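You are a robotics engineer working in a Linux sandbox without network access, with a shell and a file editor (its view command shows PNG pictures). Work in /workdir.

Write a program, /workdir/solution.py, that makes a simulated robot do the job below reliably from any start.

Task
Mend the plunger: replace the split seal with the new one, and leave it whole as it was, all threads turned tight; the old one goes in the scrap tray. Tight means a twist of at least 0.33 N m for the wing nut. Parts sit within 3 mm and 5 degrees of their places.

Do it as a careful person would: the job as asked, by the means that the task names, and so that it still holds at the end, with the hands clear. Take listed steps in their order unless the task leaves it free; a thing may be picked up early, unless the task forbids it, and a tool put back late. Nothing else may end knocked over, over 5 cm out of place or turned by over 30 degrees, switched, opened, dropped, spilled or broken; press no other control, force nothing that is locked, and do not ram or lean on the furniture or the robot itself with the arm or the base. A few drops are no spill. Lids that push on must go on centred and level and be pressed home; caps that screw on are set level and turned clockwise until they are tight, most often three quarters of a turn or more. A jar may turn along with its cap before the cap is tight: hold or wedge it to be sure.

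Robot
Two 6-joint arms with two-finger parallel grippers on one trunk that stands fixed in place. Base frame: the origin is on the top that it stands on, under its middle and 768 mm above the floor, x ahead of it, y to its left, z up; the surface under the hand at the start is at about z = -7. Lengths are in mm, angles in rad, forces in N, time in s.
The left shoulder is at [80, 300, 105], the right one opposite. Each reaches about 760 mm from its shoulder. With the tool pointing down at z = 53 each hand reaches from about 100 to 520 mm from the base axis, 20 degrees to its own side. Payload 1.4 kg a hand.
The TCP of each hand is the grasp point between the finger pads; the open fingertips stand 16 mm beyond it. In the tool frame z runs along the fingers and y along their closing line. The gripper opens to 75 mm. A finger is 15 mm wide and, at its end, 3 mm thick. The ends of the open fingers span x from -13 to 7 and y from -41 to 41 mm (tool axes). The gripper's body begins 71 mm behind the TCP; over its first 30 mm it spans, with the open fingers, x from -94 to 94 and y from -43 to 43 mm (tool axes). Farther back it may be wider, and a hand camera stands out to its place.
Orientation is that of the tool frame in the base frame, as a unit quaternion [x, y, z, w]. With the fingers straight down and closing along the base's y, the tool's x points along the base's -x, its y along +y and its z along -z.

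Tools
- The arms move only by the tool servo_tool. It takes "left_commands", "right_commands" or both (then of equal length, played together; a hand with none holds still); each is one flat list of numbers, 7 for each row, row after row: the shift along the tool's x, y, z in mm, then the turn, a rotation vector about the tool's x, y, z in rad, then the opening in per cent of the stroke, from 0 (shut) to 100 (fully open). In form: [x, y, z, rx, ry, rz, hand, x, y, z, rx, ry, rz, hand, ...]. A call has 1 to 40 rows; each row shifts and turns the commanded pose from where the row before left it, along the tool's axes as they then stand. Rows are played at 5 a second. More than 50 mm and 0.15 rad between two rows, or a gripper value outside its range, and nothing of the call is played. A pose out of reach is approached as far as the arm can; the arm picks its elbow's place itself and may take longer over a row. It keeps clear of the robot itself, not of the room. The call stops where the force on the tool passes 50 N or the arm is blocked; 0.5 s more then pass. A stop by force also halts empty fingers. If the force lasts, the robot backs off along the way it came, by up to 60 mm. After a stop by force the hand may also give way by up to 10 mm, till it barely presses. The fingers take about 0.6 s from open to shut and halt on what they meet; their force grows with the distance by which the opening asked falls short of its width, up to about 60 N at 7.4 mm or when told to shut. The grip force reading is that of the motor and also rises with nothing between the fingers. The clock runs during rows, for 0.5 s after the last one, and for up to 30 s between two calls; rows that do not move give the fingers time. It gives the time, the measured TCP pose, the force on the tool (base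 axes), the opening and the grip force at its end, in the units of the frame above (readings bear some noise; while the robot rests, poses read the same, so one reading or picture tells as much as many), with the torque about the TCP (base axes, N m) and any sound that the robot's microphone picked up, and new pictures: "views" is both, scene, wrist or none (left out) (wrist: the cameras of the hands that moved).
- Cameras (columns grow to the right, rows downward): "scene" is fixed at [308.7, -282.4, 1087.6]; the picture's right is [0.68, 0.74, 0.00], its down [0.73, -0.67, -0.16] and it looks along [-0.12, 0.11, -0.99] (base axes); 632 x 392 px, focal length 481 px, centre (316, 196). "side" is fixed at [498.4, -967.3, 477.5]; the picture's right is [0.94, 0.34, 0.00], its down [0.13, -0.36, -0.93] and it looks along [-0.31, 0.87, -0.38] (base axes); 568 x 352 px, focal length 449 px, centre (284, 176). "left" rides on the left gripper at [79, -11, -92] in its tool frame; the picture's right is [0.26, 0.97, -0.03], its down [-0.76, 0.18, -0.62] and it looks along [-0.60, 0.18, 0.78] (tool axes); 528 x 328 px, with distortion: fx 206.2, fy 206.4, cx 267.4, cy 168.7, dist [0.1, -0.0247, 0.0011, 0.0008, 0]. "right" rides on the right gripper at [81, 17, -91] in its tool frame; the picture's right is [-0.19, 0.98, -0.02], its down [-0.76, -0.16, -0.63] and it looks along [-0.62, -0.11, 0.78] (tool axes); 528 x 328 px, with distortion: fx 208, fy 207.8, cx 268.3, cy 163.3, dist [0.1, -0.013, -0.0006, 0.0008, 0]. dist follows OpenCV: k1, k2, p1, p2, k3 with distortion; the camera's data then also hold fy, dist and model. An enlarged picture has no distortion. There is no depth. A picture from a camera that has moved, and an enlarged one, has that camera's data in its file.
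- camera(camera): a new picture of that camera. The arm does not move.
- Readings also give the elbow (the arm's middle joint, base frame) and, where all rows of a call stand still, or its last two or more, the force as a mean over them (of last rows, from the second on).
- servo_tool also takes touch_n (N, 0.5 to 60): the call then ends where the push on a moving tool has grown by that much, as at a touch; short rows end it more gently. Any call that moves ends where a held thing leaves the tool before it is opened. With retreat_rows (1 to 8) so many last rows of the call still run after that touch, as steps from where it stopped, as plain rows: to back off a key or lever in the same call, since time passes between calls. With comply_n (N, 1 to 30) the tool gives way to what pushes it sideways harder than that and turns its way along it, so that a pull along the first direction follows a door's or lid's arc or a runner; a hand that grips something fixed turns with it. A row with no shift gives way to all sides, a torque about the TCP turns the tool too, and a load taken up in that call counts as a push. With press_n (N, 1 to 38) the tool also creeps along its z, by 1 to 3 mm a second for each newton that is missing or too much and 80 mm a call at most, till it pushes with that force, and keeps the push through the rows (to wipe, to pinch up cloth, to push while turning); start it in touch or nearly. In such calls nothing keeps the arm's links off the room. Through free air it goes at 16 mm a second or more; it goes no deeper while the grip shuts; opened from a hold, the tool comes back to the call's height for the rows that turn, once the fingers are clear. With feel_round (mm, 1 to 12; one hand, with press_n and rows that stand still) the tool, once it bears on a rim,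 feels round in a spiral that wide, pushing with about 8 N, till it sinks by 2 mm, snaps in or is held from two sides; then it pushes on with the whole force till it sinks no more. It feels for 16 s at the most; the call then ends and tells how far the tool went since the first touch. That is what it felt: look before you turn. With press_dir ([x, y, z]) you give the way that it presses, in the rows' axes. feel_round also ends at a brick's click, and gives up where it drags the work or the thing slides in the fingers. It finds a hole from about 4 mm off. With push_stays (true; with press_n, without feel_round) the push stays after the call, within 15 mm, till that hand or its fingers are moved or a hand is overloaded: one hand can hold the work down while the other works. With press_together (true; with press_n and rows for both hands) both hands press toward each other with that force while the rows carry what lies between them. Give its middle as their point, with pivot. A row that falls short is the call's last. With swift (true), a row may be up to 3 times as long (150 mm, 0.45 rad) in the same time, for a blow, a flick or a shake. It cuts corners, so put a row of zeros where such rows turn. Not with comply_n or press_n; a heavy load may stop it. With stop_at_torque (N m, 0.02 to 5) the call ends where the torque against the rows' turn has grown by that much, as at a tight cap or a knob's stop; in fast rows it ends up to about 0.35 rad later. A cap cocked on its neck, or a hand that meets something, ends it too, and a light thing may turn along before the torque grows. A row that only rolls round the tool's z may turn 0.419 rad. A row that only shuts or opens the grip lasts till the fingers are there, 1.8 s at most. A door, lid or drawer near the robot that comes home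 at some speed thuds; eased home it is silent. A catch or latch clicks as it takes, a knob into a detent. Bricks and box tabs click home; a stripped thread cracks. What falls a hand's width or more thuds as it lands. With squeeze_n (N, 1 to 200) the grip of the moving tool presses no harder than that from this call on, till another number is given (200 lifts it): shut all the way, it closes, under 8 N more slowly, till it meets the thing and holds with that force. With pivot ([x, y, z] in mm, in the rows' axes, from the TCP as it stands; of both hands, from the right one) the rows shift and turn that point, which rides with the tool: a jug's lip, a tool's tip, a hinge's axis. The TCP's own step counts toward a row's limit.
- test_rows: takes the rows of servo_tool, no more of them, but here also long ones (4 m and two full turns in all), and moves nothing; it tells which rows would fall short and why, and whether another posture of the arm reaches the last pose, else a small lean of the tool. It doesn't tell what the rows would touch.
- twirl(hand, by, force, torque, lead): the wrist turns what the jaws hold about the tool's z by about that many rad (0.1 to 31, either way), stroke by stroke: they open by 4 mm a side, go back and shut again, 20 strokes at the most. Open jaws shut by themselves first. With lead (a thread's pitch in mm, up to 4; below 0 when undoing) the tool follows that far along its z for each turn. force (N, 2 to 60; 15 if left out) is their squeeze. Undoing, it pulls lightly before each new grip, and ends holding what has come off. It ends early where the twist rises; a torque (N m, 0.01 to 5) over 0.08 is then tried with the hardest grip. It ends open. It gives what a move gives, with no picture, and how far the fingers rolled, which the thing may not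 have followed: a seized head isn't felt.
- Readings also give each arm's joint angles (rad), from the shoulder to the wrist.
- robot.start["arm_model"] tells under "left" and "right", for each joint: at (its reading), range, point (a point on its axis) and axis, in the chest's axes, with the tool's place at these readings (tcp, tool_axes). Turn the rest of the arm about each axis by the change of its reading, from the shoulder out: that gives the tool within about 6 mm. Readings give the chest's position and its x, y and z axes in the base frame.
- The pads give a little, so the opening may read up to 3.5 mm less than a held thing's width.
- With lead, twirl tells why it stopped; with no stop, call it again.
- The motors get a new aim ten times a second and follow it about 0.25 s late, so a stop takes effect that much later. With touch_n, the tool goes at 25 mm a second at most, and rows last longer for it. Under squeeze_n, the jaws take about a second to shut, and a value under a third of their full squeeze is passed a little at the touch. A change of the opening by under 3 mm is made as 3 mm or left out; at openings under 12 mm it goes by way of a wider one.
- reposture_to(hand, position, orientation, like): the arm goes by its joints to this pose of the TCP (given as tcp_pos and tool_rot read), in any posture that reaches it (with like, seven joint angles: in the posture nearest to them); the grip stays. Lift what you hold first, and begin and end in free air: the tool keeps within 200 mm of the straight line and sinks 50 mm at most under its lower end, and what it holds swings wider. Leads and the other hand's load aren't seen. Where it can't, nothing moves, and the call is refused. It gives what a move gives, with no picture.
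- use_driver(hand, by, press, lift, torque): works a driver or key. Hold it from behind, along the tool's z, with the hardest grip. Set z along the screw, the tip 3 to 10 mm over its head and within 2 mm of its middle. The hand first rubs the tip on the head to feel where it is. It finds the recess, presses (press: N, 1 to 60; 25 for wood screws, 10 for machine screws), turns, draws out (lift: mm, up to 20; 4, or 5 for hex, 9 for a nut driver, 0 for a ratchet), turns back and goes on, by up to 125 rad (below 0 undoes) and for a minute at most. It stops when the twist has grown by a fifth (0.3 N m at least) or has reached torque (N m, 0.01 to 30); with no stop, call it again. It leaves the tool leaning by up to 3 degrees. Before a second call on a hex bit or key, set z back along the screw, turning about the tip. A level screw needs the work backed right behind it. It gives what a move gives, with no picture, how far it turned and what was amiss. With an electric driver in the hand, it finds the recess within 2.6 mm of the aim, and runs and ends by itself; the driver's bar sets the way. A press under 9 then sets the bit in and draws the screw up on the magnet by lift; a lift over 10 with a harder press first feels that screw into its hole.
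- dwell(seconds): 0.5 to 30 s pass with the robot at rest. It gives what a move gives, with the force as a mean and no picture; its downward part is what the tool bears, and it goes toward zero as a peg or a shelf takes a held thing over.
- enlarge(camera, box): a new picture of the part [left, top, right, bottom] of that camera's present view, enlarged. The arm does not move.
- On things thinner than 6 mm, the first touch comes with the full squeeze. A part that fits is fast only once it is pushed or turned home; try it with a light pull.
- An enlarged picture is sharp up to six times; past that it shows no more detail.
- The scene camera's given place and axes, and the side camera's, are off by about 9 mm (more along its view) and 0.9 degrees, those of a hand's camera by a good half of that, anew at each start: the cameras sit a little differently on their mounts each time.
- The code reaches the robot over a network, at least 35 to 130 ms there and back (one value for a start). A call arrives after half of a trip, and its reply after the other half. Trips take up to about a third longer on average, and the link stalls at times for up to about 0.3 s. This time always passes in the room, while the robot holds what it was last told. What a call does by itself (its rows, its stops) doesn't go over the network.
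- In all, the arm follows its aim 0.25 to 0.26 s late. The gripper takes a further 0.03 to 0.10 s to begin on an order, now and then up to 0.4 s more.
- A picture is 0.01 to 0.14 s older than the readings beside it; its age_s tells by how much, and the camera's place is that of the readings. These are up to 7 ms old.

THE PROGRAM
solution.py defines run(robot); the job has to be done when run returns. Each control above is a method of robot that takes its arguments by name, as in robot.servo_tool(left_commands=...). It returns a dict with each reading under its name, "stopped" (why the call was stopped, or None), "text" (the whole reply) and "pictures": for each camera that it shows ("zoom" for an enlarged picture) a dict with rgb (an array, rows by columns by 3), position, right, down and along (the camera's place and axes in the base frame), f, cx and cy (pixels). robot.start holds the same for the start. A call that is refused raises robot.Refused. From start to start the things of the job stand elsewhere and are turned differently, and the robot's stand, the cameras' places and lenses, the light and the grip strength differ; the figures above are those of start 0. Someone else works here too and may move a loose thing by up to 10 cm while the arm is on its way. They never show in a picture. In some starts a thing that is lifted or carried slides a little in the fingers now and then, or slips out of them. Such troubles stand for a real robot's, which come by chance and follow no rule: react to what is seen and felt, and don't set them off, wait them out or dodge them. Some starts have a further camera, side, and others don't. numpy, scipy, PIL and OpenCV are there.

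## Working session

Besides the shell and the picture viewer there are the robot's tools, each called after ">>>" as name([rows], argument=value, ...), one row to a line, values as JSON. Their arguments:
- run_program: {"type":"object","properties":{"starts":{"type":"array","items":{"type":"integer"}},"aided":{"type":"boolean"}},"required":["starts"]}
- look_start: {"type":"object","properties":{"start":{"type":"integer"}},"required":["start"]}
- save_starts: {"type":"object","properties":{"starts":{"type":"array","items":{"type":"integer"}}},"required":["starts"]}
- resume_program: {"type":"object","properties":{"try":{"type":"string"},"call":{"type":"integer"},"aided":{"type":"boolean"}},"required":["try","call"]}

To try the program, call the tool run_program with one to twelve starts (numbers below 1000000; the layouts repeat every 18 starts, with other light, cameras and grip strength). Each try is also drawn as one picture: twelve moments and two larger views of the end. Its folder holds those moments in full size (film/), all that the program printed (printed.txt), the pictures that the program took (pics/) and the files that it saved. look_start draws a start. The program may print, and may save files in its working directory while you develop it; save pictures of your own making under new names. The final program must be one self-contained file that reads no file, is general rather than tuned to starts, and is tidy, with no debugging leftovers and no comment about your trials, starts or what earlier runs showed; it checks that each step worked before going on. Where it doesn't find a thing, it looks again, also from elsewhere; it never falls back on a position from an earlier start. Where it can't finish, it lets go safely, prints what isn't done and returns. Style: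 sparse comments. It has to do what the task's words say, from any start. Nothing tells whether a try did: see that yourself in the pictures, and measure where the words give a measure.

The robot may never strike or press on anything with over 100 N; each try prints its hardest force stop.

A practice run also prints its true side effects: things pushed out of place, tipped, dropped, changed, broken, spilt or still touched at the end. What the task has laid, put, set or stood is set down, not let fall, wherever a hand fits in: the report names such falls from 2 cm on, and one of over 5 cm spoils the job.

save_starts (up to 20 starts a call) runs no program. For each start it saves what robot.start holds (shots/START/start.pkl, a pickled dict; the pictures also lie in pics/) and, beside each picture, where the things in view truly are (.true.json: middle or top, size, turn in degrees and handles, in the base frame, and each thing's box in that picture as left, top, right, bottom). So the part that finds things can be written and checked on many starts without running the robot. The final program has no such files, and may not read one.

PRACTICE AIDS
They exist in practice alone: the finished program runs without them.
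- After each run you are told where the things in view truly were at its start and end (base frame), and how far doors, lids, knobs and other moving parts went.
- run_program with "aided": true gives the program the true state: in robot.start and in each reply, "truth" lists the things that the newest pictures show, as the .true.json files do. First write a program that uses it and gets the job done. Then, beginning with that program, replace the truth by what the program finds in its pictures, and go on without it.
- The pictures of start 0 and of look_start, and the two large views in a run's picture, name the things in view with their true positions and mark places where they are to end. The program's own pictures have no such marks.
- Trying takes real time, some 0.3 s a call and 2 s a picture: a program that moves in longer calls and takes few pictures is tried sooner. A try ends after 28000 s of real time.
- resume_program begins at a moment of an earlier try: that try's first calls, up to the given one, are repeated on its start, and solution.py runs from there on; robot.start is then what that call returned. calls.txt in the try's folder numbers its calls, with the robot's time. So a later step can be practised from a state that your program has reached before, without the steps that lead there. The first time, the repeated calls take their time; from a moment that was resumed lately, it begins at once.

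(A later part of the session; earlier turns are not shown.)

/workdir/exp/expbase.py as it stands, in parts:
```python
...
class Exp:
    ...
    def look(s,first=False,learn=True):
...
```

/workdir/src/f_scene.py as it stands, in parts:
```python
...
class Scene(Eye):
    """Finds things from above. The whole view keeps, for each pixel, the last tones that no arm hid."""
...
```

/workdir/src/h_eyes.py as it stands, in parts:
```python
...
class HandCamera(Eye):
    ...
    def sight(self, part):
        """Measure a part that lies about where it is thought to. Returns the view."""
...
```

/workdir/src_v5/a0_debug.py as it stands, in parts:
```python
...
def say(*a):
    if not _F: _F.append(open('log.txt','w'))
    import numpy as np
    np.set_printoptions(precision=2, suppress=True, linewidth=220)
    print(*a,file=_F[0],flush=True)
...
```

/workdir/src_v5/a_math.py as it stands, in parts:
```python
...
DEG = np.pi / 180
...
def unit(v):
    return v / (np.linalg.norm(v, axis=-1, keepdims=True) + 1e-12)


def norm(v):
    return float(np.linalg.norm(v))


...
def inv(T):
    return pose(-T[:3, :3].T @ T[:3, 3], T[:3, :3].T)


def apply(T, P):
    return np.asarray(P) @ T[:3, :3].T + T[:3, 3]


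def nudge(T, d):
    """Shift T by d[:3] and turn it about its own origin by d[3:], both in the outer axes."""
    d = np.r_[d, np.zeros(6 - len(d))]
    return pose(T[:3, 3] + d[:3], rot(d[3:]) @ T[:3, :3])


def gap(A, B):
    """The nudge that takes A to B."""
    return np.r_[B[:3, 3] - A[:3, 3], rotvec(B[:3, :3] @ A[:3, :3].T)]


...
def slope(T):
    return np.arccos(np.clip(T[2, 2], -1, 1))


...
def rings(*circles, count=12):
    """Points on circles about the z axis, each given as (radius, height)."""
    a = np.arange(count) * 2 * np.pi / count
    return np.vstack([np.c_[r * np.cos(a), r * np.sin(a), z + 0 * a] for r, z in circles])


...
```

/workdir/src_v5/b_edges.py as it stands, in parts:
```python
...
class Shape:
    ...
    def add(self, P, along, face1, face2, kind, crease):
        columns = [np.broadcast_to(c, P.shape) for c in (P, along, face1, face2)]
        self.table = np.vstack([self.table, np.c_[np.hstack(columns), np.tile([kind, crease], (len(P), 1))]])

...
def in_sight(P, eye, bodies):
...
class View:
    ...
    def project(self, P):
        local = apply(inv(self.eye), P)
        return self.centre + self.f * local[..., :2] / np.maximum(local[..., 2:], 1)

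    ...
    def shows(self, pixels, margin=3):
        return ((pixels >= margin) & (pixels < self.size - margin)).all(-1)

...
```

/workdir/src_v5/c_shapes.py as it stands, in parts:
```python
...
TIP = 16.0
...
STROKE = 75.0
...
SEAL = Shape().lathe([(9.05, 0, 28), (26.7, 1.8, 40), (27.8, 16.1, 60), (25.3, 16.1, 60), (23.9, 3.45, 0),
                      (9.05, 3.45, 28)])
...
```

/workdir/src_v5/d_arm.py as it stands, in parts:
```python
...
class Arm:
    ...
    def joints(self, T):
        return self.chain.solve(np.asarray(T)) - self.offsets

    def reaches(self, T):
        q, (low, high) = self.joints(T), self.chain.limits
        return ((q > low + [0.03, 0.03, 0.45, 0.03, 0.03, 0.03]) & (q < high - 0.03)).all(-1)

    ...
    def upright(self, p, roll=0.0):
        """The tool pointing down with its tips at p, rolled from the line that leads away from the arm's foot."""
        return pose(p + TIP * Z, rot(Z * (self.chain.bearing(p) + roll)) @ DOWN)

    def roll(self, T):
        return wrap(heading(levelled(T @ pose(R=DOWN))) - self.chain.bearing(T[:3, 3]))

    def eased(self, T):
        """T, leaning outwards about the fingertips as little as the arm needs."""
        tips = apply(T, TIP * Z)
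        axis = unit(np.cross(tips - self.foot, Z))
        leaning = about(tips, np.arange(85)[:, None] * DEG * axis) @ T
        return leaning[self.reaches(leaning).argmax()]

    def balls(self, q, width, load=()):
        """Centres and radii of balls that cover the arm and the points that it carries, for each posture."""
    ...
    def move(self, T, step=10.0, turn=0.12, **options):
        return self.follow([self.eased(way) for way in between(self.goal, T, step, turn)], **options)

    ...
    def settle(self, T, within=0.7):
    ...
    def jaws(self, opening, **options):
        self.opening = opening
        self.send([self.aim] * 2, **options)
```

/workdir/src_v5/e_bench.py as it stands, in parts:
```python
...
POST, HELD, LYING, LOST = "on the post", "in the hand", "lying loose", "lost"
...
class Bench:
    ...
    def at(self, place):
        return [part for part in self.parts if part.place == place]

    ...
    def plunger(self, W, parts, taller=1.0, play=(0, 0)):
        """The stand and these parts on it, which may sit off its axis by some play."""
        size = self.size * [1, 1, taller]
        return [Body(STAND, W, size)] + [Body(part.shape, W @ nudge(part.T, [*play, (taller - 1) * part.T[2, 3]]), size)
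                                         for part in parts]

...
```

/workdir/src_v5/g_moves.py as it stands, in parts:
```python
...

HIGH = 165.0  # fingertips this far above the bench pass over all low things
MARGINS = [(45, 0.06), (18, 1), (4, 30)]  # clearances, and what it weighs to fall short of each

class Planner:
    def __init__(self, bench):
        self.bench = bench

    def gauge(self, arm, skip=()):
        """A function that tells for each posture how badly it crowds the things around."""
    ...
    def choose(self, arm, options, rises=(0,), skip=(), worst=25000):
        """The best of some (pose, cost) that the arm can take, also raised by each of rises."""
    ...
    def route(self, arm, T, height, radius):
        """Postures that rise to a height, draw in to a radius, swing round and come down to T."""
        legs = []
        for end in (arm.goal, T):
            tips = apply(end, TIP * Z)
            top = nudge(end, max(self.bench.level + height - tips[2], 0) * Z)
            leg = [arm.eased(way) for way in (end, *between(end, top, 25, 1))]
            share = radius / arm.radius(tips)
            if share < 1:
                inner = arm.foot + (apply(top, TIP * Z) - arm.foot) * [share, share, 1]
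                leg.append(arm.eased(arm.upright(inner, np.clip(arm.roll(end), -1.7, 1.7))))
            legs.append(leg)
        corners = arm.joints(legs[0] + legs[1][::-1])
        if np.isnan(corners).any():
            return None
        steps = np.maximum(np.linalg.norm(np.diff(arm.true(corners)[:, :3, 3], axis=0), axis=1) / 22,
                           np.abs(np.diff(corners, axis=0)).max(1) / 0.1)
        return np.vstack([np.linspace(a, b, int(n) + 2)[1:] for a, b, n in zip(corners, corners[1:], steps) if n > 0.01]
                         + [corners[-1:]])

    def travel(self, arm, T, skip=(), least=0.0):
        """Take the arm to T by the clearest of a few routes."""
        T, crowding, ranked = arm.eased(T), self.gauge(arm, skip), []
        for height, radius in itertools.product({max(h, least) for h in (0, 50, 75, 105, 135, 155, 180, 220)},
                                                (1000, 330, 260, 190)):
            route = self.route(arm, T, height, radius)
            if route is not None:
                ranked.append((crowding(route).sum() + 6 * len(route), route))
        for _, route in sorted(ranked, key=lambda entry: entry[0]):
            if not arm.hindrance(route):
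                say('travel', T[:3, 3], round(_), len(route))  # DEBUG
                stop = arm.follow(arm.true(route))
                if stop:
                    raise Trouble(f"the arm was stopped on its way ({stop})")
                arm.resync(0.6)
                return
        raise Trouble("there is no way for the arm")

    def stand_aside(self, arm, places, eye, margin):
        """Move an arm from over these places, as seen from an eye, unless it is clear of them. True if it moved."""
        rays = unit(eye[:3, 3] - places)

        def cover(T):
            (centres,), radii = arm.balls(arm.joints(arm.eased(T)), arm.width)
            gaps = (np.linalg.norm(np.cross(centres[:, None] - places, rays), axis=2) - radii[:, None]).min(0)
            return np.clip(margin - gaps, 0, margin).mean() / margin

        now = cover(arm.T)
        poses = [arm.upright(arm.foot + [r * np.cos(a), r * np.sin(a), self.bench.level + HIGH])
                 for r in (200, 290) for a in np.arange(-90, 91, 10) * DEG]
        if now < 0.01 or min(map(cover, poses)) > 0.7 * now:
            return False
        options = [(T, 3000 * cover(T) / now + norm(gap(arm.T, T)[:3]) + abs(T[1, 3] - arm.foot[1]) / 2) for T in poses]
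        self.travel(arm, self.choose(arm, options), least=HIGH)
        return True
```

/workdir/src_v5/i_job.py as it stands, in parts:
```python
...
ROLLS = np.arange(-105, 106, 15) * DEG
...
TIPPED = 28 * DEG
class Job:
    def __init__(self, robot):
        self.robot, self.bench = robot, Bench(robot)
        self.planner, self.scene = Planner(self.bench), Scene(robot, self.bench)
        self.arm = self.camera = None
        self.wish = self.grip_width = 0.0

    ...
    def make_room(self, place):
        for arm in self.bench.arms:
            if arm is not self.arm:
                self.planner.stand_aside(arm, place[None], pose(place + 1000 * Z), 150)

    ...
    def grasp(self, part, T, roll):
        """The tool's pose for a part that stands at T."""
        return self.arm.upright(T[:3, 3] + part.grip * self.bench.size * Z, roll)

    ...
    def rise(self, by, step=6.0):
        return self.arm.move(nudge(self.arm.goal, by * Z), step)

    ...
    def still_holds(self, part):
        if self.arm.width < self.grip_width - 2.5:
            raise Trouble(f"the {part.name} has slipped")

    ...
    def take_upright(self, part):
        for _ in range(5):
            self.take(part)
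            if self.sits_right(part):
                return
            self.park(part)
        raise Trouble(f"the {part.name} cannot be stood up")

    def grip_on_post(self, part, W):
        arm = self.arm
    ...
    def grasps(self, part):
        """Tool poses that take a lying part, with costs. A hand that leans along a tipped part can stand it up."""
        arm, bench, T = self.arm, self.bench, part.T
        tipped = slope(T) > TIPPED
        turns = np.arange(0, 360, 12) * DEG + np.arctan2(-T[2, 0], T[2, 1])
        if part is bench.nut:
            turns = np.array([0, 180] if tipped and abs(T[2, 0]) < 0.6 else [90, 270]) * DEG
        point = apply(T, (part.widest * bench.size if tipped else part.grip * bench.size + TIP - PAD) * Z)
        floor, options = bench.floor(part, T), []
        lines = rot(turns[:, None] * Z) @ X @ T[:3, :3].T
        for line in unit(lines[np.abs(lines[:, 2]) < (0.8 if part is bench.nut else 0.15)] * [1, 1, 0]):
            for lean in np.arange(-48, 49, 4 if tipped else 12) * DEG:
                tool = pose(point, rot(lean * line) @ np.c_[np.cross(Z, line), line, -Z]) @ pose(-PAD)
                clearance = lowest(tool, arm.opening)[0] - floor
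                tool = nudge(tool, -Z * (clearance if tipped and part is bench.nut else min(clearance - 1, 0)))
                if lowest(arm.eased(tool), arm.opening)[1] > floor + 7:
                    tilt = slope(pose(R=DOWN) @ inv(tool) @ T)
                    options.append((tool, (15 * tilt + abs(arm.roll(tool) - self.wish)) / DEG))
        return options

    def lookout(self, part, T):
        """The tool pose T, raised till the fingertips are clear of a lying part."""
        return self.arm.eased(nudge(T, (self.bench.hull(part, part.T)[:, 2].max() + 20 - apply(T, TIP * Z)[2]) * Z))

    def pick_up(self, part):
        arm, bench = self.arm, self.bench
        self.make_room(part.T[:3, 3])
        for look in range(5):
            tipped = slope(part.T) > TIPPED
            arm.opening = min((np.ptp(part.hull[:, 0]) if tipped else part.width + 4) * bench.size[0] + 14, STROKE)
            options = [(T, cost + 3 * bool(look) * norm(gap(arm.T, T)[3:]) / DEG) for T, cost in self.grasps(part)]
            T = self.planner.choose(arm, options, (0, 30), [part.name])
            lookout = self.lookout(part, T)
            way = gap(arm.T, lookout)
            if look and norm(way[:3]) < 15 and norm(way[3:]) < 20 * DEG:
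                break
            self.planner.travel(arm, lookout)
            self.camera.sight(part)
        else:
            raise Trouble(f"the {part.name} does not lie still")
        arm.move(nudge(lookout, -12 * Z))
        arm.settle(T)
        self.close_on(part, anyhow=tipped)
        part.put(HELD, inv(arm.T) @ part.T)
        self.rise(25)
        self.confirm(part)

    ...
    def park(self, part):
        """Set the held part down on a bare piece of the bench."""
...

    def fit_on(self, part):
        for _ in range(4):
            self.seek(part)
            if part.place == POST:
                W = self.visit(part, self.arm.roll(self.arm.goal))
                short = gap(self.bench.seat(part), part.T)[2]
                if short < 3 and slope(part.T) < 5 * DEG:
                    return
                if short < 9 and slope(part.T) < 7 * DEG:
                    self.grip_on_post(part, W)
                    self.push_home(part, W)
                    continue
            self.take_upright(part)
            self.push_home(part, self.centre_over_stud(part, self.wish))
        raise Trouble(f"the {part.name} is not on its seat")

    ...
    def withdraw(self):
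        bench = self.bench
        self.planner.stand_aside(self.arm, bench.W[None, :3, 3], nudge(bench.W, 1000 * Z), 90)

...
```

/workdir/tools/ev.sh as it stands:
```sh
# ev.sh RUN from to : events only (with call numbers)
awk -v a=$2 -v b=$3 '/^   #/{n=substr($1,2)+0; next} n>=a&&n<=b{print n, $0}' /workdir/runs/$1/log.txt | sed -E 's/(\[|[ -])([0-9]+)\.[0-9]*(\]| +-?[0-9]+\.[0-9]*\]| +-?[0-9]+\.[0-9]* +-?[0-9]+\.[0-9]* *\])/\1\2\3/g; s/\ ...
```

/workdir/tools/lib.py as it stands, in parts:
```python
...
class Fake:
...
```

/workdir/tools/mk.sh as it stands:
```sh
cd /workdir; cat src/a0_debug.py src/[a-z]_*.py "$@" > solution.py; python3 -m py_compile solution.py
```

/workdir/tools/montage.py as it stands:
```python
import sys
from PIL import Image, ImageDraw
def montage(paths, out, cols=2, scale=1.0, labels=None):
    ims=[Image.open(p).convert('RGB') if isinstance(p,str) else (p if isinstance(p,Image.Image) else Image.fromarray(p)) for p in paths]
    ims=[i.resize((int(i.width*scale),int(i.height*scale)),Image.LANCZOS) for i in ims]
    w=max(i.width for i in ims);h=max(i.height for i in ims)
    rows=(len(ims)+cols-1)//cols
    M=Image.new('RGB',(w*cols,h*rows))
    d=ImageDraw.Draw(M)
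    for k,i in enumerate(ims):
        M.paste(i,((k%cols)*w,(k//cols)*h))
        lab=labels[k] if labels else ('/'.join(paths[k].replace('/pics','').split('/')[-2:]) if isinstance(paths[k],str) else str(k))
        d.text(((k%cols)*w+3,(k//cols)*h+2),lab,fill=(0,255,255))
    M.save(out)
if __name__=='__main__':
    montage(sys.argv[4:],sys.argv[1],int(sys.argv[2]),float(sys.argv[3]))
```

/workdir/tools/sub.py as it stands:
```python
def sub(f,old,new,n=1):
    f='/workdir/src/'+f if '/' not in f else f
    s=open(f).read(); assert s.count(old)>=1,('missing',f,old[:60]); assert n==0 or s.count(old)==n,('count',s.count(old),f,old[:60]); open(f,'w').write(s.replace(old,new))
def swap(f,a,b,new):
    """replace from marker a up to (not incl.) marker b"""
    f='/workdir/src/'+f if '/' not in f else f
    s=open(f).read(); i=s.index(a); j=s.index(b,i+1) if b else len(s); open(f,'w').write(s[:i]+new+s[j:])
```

View /workdir/view/m.png

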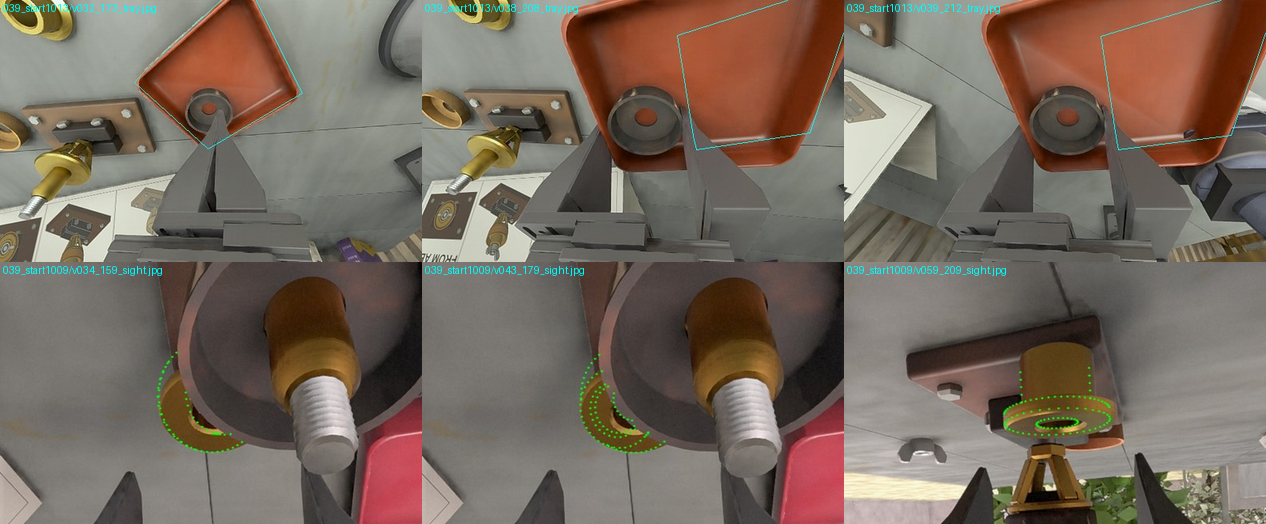

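```bash
cd /workdir && grep -E "DROP|TROUBLE|STEP" runs/039_start1007/log.txt | cut -c1-70 | tail -12 | tr '\n' ';'; python3 - <<'E'
import sys; sys.path.insert(0,'tools')
from sub import *
sub('g_moves.py','''        corners = arm.joints(legs[0] + legs[1][::-1])
''','''        corners = np.clip(arm.joints(legs[0] + legs[1][::-1]), *arm.chain.limits)
''')
sub('i_job.py','''                    options.append((tool, (15 * tilt + abs(arm.roll(tool) - self.wish)) / DEG))
        return options
''','''                    options.append((tool, (15 * tilt + abs(arm.roll(tool) - self.wish)) / DEG))
        return [(tool, cost + self.awkwardness(tool, point)) for tool, cost in options]

    def awkwardness(self, tool, point):
        """A cost for a grasp that would pinch the tray's wall, or whose point the plunger hides from the camera."""
        arm, bench = self.arm, self.bench
        span = apply(inv(bench.tray) @ tool, [(0, side * arm.opening / 2, TIP) for side in (0, 1, -1)])
        outside = (np.abs(span[:, :2]) - np.divide(bench.tray_size, 2)).max(1)
        seen = in_sight(point + rings((20, 0)), nudge(tool, 30 * Z) @ arm.mount, bench.plunger(bench.W, bench.at(POST)))
        return 30 * (outside[0] < 0) * max(outside.max() + 12, 0) ** 2 + 1500 * (1 - seen.mean())
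''')
sub('i_job.py','''    def fit_on(self, part):
        for _ in range(4):''','''    def fit_on(self, part):
        for pushes in range(4):''')
sub('i_job.py','                if short < 3 and slope(part.T) < 5 * DEG:','                if pushes and short < 3 and slope(part.T) < 5 * DEG:')
sub('i_job.py','''            self.park(part)
        self.withdraw()
''','''            self.park(part)
            self.rise(50)
        self.withdraw()
''')
E
cat > exp/x7.py <<'E'
# practice only: the split seal is let fall into a corner of the tray; the follower is let fall onto the post
_done=set()
_over=Job.over_tray
def over_tray(self,part,height,skip):
    T=_over(self,part,height,skip)
    if skip and 'tray' not in _done:
        _done.add('tray'); b=self.bench; arm=self.arm
        dice=np.random.default_rng(int(abs(self.scene.eye[0,3])*100))
        d=b.tray[:3,:2]@((np.divide(b.tray_size,2)-28*b.size[0]-8)*dice.choice([-1,1],2))
        arm.move(nudge(arm.goal,d-15*Z)); arm.jaws(75); arm.jaws(0); say('DROP corner'); self.still_holds(part)
    return T
Job.over_tray=over_tray
_push=Job.push_home
def push_home(self,part,W):
    if part is self.bench.follower and 'post' not in _done:
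        _done.add('post'); self.rise(12); self.arm.jaws(45); self.arm.jaws(0); say('DROP post'); self.still_holds(part)
    _push(self,part,W)
Job.push_home=push_home
E
sh tools/mk.sh exp/x7.py
```

```text
DROP wing nut [ -53.43 -147.84   62.78];TROUBLE the wing nut has slipped;STEP take the follower off;STEP put the split seal in the scrap tray;STEP fit the new seal;DROP new seal [ -0.96  -0.45 133.66];TROUBLE the new seal has slipped;STEP put the follower back;DROP follower [  1.89   0.2  173.24];TROUBLE the follower has slipped;STEP screw the wing nut tight;STEP withdraw the hand;
```

>>> run_program(starts=[1013,1007,1010,1020,1021,1024], aided=true)

```text
start 1013: the program ran to its end; ended at 825 s after 468 calls; force stops 0; side effects: none; picture: runs/040_start1013/film.png
truly, at the start (base frame, mm): new seal middle [408.0, -297.0, 1.0], turned 65.0 degrees; brass follower middle [337.0, -205.0, 83.0], turned -46.0 degrees; wing nut middle [337.0, -205.0, 107.0], turned 31.0 degrees; split seal middle [337.0, -205.0, 74.0], turned -46.0 degrees; pump scrap top [185.0, -127.0, -3.0], turned -13.0 degrees; soap box middle [415.0, 374.0, 26.0], turned 3.0 degrees; mosquito coil box middle [303.0, 506.0, 59.0], turned -83.0 degrees; leaflet middle [550.0, -96.0, 132.0], turned -34.0 degrees; scrap tray middle [185.0, -127.0, 7.0], turned -13.0 degrees
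truly, at the end (base frame, mm): new seal middle [337.0, -205.0, 74.0], turned 110.0 degrees; brass follower middle [338.0, -205.0, 83.0], turned -69.0 degrees; wing nut middle [337.0, -205.0, 107.0], turned 16.0 degrees; split seal middle [184.0, -132.0, 6.0], turned 74.0 degrees; pump scrap top [184.0, -131.0, -3.0], turned -11.0 degrees; soap box middle [415.0, 374.0, 26.0], turned 3.0 degrees; mosquito coil box middle [303.0, 506.0, 59.0], turned -83.0 degrees; scrap tray middle [184.0, -131.0, 7.0], turned -11.0 degrees; leaflet middle [550.0, -96.0, 132.0], turned -34.0 degrees
The plunger is mended.

start 1007: the program ran to its end; ended at 520 s after 334 calls; force stops 0; side effects: none; picture: runs/040_start1007/film.png
truly, at the start (base frame, mm): new seal middle [521.0, -282.0, 7.0], turned -89.0 degrees; brass follower middle [407.0, -257.0, 85.0], turned -39.0 degrees; wing nut middle [407.0, -257.0, 110.0], turned -93.0 degrees; split seal middle [407.0, -257.0, 77.0], turned -39.0 degrees; pump scrap top [151.0, -115.0, 3.0], turned -42.0 degrees; soap box middle [365.0, 350.0, 26.0], turned -34.0 degrees; mosquito coil box middle [217.0, 463.0, 58.0], turned -1.0 degrees; leaflet middle [640.0, -71.0, 130.0], turned -37.0 degrees; scrap tray middle [151.0, -115.0, 11.0], turned -42.0 degrees
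truly, at the end (base frame, mm): new seal middle [521.0, -282.0, 7.0], turned -89.0 degrees; brass follower middle [255.0, -288.0, 12.0], turned -19.0 degrees; wing nut middle [323.0, -375.0, 9.0], turned -17.0 degrees; split seal middle [390.0, -474.0, 11.0], turned -157.0 degrees; pump scrap top [410.0, -522.0, 3.0], turned 151.0 degrees; scrap tray middle [410.0, -522.0, 11.0], turned 151.0 degrees; mosquito coil box middle [217.0, 463.0, 58.0], turned -1.0 degrees; soap box middle [365.0, 350.0, 26.0], turned -34.0 degrees
Gave up, because the place is out of the arm's reach. Not done: put the split seal in the scrap tray, fit the new seal, put the follower back, screw the wing nut tight, withdraw the hand.

start 1010: the program ran to its end; ended at 1048 s after 586 calls; force stops 0; side effects: none; picture: runs/040_start1010/film.png
truly, at the start (base frame, mm): new seal middle [223.0, -180.0, 4.0], turned -10.0 degrees; brass follower middle [212.0, -70.0, 77.0], turned -93.0 degrees; wing nut middle [212.0, -70.0, 99.0], turned -93.0 degrees; split seal middle [212.0, -70.0, 70.0], turned -93.0 degrees; pump scrap top [321.0, -75.0, 0.0], turned -95.0 degrees; pump barrel middle [509.0, -465.0, 140.0], turned -136.0 degrees; leaflet middle [512.0, -70.0, 133.0], turned -94.0 degrees; scrap tray middle [321.0, -75.0, 8.0], turned -95.0 degrees; soap box middle [655.0, 285.0, 24.0], turned -49.0 degrees; mosquito coil box middle [669.0, 434.0, 15.0], turned -56.0 degrees
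truly, at the end (base frame, mm): new seal middle [212.0, -69.0, 70.0], turned 90.0 degrees; brass follower middle [212.0, -70.0, 77.0], turned -88.0 degrees; wing nut middle [212.0, -70.0, 99.0], turned 47.0 degrees; split seal middle [327.0, 5.0, 8.0], turned 145.0 degrees; pump scrap top [326.0, 3.0, 0.0], turned -93.0 degrees; soap box middle [655.0, 285.0, 24.0], turned -49.0 degrees; scrap tray middle [326.0, 3.0, 8.0], turned -93.0 degrees; leaflet middle [512.0, -70.0, 133.0], turned -94.0 degrees; mosquito coil box middle [669.0, 434.0, 15.0], turned -56.0 degrees; pump barrel middle [509.0, -465.0, 140.0], turned -136.0 degrees
The plunger is mended.

start 1020: the program ran to its end; ended at 521 s after 338 calls; force stops 0; side effects: none; picture: runs/040_start1020/film.png
truly, at the start (base frame, mm): new seal middle [153.0, -182.0, 7.0], turned -8.0 degrees; brass follower middle [103.0, -88.0, 79.0], turned 96.0 degrees; wing nut middle [103.0, -88.0, 101.0], turned 96.0 degrees; split seal middle [103.0, -88.0, 72.0], turned 96.0 degrees; pump scrap top [186.0, -391.0, 2.0], turned 118.0 degrees; scrap tray middle [186.0, -391.0, 10.0], turned 118.0 degrees
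truly, at the end (base frame, mm): new seal middle [153.0, -182.0, 7.0], turned -8.0 degrees; brass follower middle [315.0, -227.0, 11.0], turned 35.0 degrees; wing nut middle [261.0, -130.0, 8.0], turned -140.0 degrees; split seal middle [237.0, -28.0, 13.0], turned 106.0 degrees; pump scrap top [202.0, -21.0, 8.0], turned 146.0 degrees; scrap tray middle [203.0, -21.0, 16.0], turned 146.0 degrees
Gave up, because the place is out of the arm's reach. Not done: put the split seal in the scrap tray, fit the new seal, put the follower back, screw the wing nut tight, withdraw the hand.

start 1021: the program ran to its end; ended at 862 s after 506 calls; force stops 0; side effects: pump barrel was pushed out of place; pump barrel is still touched; picture: runs/040_start1021/film.png
truly, at the start (base frame, mm): new seal middle [212.0, 9.0, 7.0], turned -5.0 degrees; brass follower middle [235.0, 165.0, 78.0], turned -131.0 degrees; wing nut middle [235.0, 165.0, 101.0], turned 7.0 degrees; split seal middle [235.0, 165.0, 71.0], turned -131.0 degrees; pump scrap top [329.0, 282.0, 3.0], turned -106.0 degrees; scrap tray middle [329.0, 282.0, 11.0], turned -106.0 degrees; leaflet middle [419.0, 50.0, 120.0], turned -129.0 degrees; pump barrel middle [206.0, -398.0, 125.0], turned 134.0 degrees; soap box middle [778.0, 162.0, 42.0], turned -18.0 degrees
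truly, at the end (base frame, mm): new seal middle [235.0, 166.0, 71.0], turned -10.0 degrees; brass follower middle [236.0, 166.0, 78.0], turned -122.0 degrees; wing nut middle [235.0, 165.0, 99.0], turned -107.0 degrees; split seal middle [319.0, 285.0, 11.0], turned -160.0 degrees; pump scrap top [321.0, 283.0, 3.0], turned -107.0 degrees; pump barrel middle [155.0, -477.0, 125.0], turned 29.0 degrees; scrap tray middle [321.0, 283.0, 11.0], turned -107.0 degrees; leaflet middle [419.0, 50.0, 120.0], turned -129.0 degrees
The plunger is mended.

start 1024: the program ran to its end; ended at 725 s after 455 calls; force stops 0; side effects: none; picture: runs/040_start1024/film.png
truly, at the start (base frame, mm): new seal middle [205.0, -226.0, 6.0], turned 170.0 degrees; brass follower middle [265.0, -31.0, 82.0], turned -87.0 degrees; wing nut middle [265.0, -31.0, 105.0], turned 68.0 degrees; split seal middle [265.0, -31.0, 74.0], turned -87.0 degrees; pump scrap top [306.0, 236.0, 2.0], turned -89.0 degrees; scrap tray middle [306.0, 236.0, 11.0], turned -89.0 degrees; soap box middle [714.0, 347.0, 28.0], turned -41.0 degrees; leaflet middle [591.0, 18.0, 132.0], turned -88.0 degrees; pump barrel middle [690.0, -442.0, 140.0], turned 175.0 degrees; mosquito coil box middle [719.0, 523.0, 62.0], turned -46.0 degrees
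truly, at the end (base frame, mm): new seal middle [205.0, -226.0, 6.0], turned 170.0 degrees; brass follower middle [141.0, -81.0, 10.0], turned -70.0 degrees; wing nut middle [344.0, -199.0, 7.0], turned 20.0 degrees; split seal middle [283.0, 273.0, 10.0], turned -175.0 degrees; pump scrap top [306.0, 236.0, 2.0], turned -89.0 degrees; leaflet middle [591.0, 18.0, 132.0], turned -88.0 degrees; scrap tray middle [306.0, 236.0, 11.0], turned -89.0 degrees; pump barrel middle [690.0, -442.0, 140.0], turned 175.0 degrees
Gave up, because the split seal is nowhere to be seen. Not done: put the split seal in the scrap tray, fit the new seal, put the follower back, screw the wing nut tight, withdraw the hand.
```

```bash
cd /workdir; grep -nE "stand_aside|TROUBLE|DROP|STEP" runs/040_start1021/log.txt | sed -E 's/T=\[[^]]*\]//' | cut -c1-170; ls runs/040_start1021/*scene*.jpg; python3 tools/montage.py view/m.png 2 1 $(ls runs/040_start1021/*scene*.jpg | tail -1) $(ls runs/040_start1021/film/* | sed -n 12p)
```

```text
2:STEP find the plunger and the scrap tray
8:   #7 t=8 travel<stand_aside n=15 p=[212.7 427.8 177.3] roll=0 err=[0.1 -0.4 0.3 | 0.0 -0.1 0.0] F=[-0.1 -0.6 -0.9]  w=75.0 g=0.0   
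10:STEP measure the plunger
32:STEP find the new seal
33:STEP take the wing nut off
152:STEP take the follower off
179:STEP put the split seal in the scrap tray
201:DROP corner
202:TROUBLE the split seal has slipped
212:   #194 t=357 travel<stand_aside n=19 p=[186.1 451.2 180.9] roll=-0 err=[-1.4 -1.1 -0.1 | 0.2 0.2 -0.2] F=[-0.6 -0.9 -2.2]  w=75.0 g=0.0   
223:TROUBLE the fingers missed the split seal
261:STEP fit the new seal
289:   #262 t=449 travel<stand_aside n=28 p=[ 156.7 -490.3  194.4] roll=-8 err=[28.7 -3.1 13.4 | -2.6 -8.1 -1.1] F=[8.  0.1 9.7]  w=75.0 g=0.0   
321:STEP put the follower back
349:DROP post
350:TROUBLE the follower has slipped
379:STEP screw the wing nut tight
540:STEP withdraw the hand
543:   #506 t=862 travel<stand_aside n=14 p=[255.5 335.5 182.1] roll=-0 err=[-0.2 0.9 1.1 | 0.0 -0.1 0.1] F=[0.1 0.7 1. ]  w=75.0 g=0.0   
runs/040_start1021/v001_1_scene.jpg
runs/040_start1021/v005_8_scene.jpg
```

View /workdir/view/m.png

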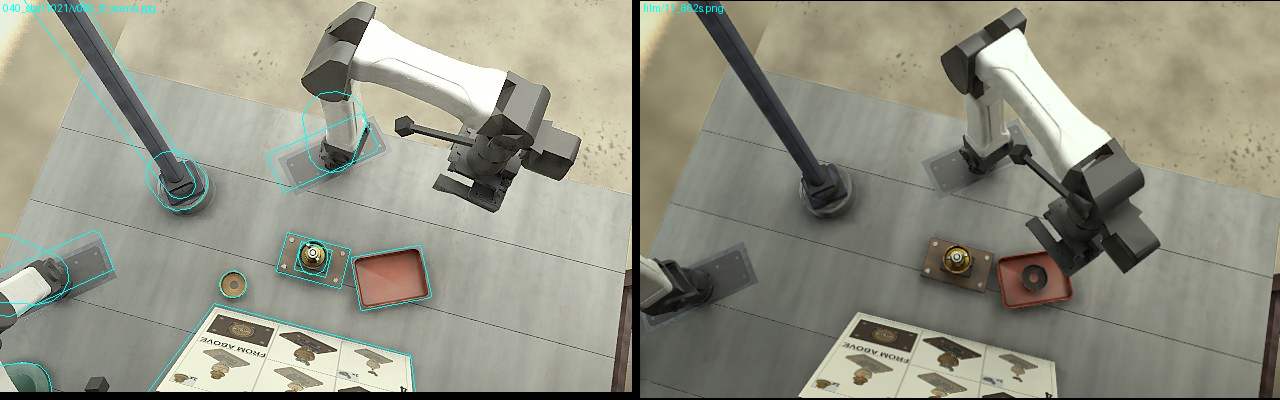

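```bash
cd /workdir && sh tools/ev.sh 040_start1024 170 262 125 | grep -vE "choose|travel" | head -14; sh tools/ev.sh 040_start1007 175 260 125 | grep -vE "travel|warmth" | head -24; python3 tools/montage.py view/m.png 3 0.8 $(ls runs/040_start1024/v*marks.jpg | head -1) $(ls runs/040_start1024/v*.jpg | grep -A2 -m1 marks | tail -2)
```

```text
176 DROP corner
176 TROUBLE the split seal has slipped
182 inspect split seal on the post [-0.2 -0.8 -0.2 | 0 0.0 -0] 0.91 0.20 off seat [-0.1 0.1 0.0 | 0 -0.0 0] tilt 0 TRUE [283,
189 rec Scene split seal [276 276.34 4.75] tilt 0 0.98 0.98 TRUE [283, 273, 10] t0
194 rec hand split seal [279 284.14 21.26] tilt 136 0.37 0.58 TRUE [283, 273, 10] t0
194 TROUBLE the split seal is not where it should lie
200 inspect split seal on the post [1.0 -0.7 1.1 | 0 0.0 0.2] 0.85 0.36 off seat [0.1 -0.0 -0.0 | 0 -0.0 0] tilt 0 TRUE [283,
204 rec Scene split seal [276 276.34 4.74] tilt 0 0.99 0.99 TRUE [283, 273, 10] t0
209 rec hand split seal [284 287.94 4.69] tilt 1 0.41 0.41 TRUE [283, 273, 10] t0
209 TROUBLE the split seal is not where it should lie
215 inspect split seal on the post [-1.2 1.1 -0.8 | 0 0.0 0.1] 0.91 0.25 off seat [-0.0 -0.2 -0.0 | -0 0.0 -0] tilt 0 TRUE [2
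219 rec Scene split seal [276 276.34 4.75] tilt 0 0.98 0.98 TRUE [283, 273, 10] t0
219 rec Scene split seal [266 -32.72 12.98] tilt 19 0.23 0.31 TRUE [283, 273, 10] t0
219 rec Scene split seal [248 197.66 25.04] tilt 99 0.24 0.48 TRUE [283, 273, 10] t0
177 held follower [-0.7 -0.1 -1.1 | 0 -0.2 0] tilt 0 0.89 TRUE [408, -258, 133] t1
177 clings 0.30 TRUE [407, -258, 78] t1 TRUE [408, -258, 133] t1
177 choose [ 250 -286.28 27.86] 45 492 60
177 park lean 59.99999999999999 room [ 83.47 87.41 108.43 76.68 76.61 75.56 78.37 75.67 67.1 68 66.73 62.79]
189 rec hand follower [ 250 -286.69 9.94] tilt 0 0.84 0.84 TRUE [255, -288, 12] t0
189 clings 0.28 TRUE [407, -258, 78] t1 TRUE [255, -288, 12] t0
189 STEP put the split seal in the scrap tray
189 choose [ 404 -255.18 131.37] 0 8 15
194 inspect split seal on the post [-0.7 -1.1 -0.3 | 0 0.1 -0.2] 0.83 0.97 off seat [-0.0 -0.1 -0.0 | 0 -0.0 0] tilt 0 TRUE [
202 held split seal [-0.2 0.9 0.2 | 0 -0.7 -0] tilt 1 0.92 TRUE [407, -258, 124] t1
204 held split seal [0.0 -0.0 -0.0 | 0 -0.0 0] tilt 1 0.90 TRUE [407, -258, 134] t1
204 choose [ 144 -113.84 20.43] 0 215 15
208 tray [ 145 -108.89 -3.87] 138.0 (150, 123) 0.7506206957487072
208 choose [ 145 -108.49 20.43] 0 218 15
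215 DROP corner
215 TROUBLE the split seal has slipped
218 choose [ 404 -255.18 150.8 ] 0 58 15
221 inspect split seal on the post [-0.4 -0.9 -0.1 | 0 -0.0 -0.2] 0.85 0.18 off seat [-0.0 -0.1 -0.0 | 0 0.0 -0] tilt 0 TRUE 
221 choose [ 233 -400.1 177.13] 0 426 38
225 rec Scene split seal [ 158 -161.04 4.95] tilt 0 0.99 0.99 TRUE [164, -161, 11] t0
225 choose [ 158 -165.32 15.4 ] 35 4959 126
231 rec hand split seal [ 159 -156.82 10.69] tilt 1 0.84 0.84 TRUE [164, -161, 11] t0
231 choose [ 159 -156.84 22.05] 118 2849 126
236 rec hand split seal [ 159 -157.02 11.22] tilt 1 0.90 0.90 TRUE [164, -161, 11] t0
```

View /workdir/view/m.png

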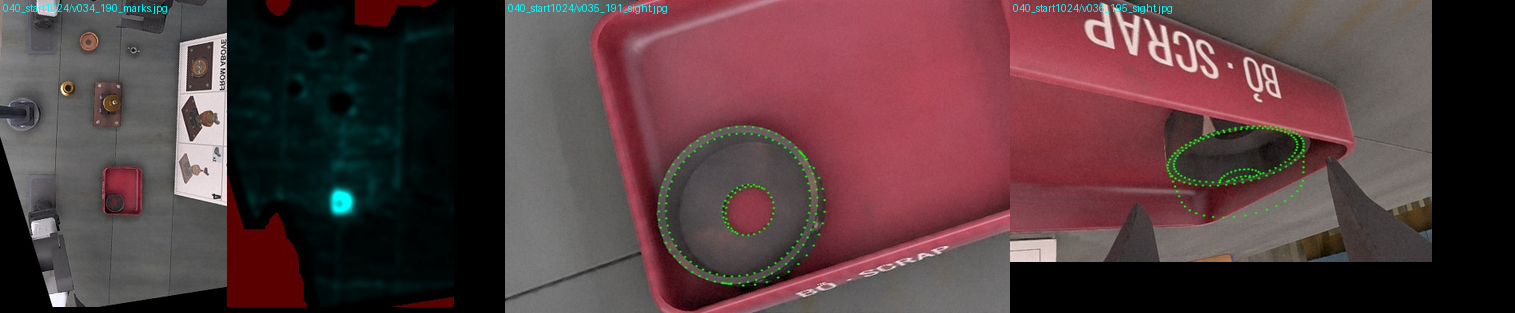

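```bash
cd /workdir && python3 - <<'E'
import sys; sys.path.insert(0,'tools')
from sub import *
swap('i_job.py','''        return [(tool, cost + self.awkwardness(tool, point))''','''    def lookout(self''','''        plunger, around = bench.plunger(bench.W, bench.at(POST)), point + rings((20, 0))
        return [(tool, cost + 1500 * np.mean(~in_sight(around, nudge(tool, 30 * Z) @ arm.mount, plunger)))
                for tool, cost in options]

''')
sub('i_job.py','''    def pick_up(self, part):
        arm, bench = self.arm, self.bench
        self.make_room(part.T[:3, 3])
''','''    def draw_in(self, seal):
        """Slide a seal from the tray's wall to its middle, with the fingertips in its cup."""
        arm, bench = self.arm, self.bench
        arm.opening = STROKE
        options = [(self.grasp(seal, nudge(seal.T, 40 * Z), roll), 3 * abs(roll - self.wish) / DEG) for roll in ROLLS]
        self.planner.travel(arm, self.planner.choose(arm, options, (-35, 0), [seal.name, "tray"]))
        self.camera.sight(seal)
        T, shift = self.grasp(seal, nudge(seal.T, 4 * Z), arm.roll(arm.goal)), (bench.tray - seal.T)[:2, 3]
        arm.jaws(14)
        arm.move(nudge(T, 20 * Z))
        arm.settle(T, 1.5)
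        arm.move(nudge(T, shift + 10 * unit(shift)), 3)
        seal.T = nudge(seal.T, shift)
        self.rise(35)

    def pick_up(self, part):
        arm, bench = self.arm, self.bench
        self.make_room(part.T[:3, 3])
        off_middle = (2 * np.abs(inv(bench.tray) @ part.T)[:2, 3] / bench.tray_size).max()
        if part.shape is SEAL and slope(part.T) < TIPPED and 0.25 < off_middle < 1:
            self.draw_in(part)
''')
sub('g_moves.py','''HIGH = 165.0  # fingertips this far above the bench pass over all low things
''','''HIGH, LOFTY = 165.0, 310.0  # fingertips this far above the bench pass over all low things, and over tall ones too
''')
sub('g_moves.py','''    def __init__(self, bench):
        self.bench = bench
''','''    def __init__(self, bench, scene):
        self.bench, self.scene = bench, scene

    def headroom(self, p):
        """How high to pass at a place: tall things may stand where the scene camera does not look."""
        view = self.scene.whole
        return HIGH if view.shows(view.project(np.r_[p[:2], self.bench.level] + rings((120, 0)))).all() else LOFTY
''')
sub('g_moves.py','''        T, crowding, ranked = arm.eased(T), self.gauge(arm, skip), []
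''','''        T, crowding, ranked = arm.eased(T), self.gauge(arm, skip), []
        if apply(arm.goal, TIP * Z)[2] > self.bench.level + LOFTY - 30:
            least = LOFTY
''')
sub('g_moves.py','''            (centres,), radii = arm.balls(arm.joints(arm.eased(T)), arm.width)''','''            (centres,), radii = arm.balls(arm.joints(T), arm.width)''')
sub('g_moves.py','''        now = cover(arm.T)
        poses = [arm.upright(arm.foot + [r * np.cos(a), r * np.sin(a), self.bench.level + HIGH])
                 for r in (200, 290) for a in np.arange(-90, 91, 10) * DEG]
''','''        now = cover(arm.eased(arm.T))
        spots = [arm.foot + [r * np.cos(a), r * np.sin(a), self.bench.level]
                 for r in (200, 290) for a in np.arange(-90, 91, 10) * DEG]
        poses = [arm.eased(arm.upright(p + self.headroom(p) * Z)) for p in spots]
''')
sub('g_moves.py','''        self.travel(arm, self.choose(arm, options), least=HIGH)
''','''        T = self.choose(arm, options)
        self.travel(arm, T, least=max(self.headroom(end[:3, 3]) for end in (arm.T, T)))
''')
sub('i_job.py','''        self.planner, self.scene = Planner(self.bench), Scene(robot, self.bench)
''','''        self.scene = Scene(robot, self.bench)
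        self.planner = Planner(self.bench, self.scene)
''')
E
cat > /tmp/d3.py <<'E'
exec(open('/workdir/tools/lib.py').read())
b=Bench(Fake(0)); a=b.arms[0]; p=Planner(b,None)
for r in (190,200,260,290,330,400,480):
  out=[]
  for roll in (0,1.5,-1.5):
    T=a.upright(a.foot+[r,0,306],roll); E=a.eased(T); (c,),rad=a.balls(a.joints(E),75)
    out.append(f"{a.reaches(E)} lean {norm(gap(T,E)[3:])/DEG:.0f} low {(c[:-10,2]-rad[:-10]).min():.0f} top {(c[:,2]+rad).max():.0f} back {(c[:,0]-rad).min():.0f}")
  print(r,*out,sep=' | ')
E
python3 /tmp/d3.py
```

```text
190 | True lean 40 low 302 top 584 back -94 | True lean 42 low 279 top 552 back -105 | True lean 42 low 279 top 552 back -105
200 | True lean 39 low 302 top 586 back -84 | True lean 39 low 281 top 560 back -98 | True lean 39 low 281 top 560 back -98
260 | True lean 35 low 303 top 594 back -21 | True lean 33 low 284 top 576 back -48 | True lean 33 low 284 top 576 back -48
290 | True lean 34 low 303 top 596 back 11 | True lean 31 low 286 top 580 back -16 | True lean 31 low 286 top 580 back -16
330 | True lean 34 low 303 top 596 back 40 | True lean 30 low 286 top 582 back 24 | True lean 30 low 286 top 582 back 24
400 | True lean 37 low 302 top 591 back 40 | True lean 32 low 285 top 578 back 40 | True lean 32 low 285 top 578 back 40
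480 | True lean 46 low 302 top 570 back 40 | True lean 38 low 282 top 563 back 40 | True lean 38 low 282 top 563 back 40
```

```bash
cd /workdir && sh tools/mk.sh exp/x7.py
```

```text
(no output)
```

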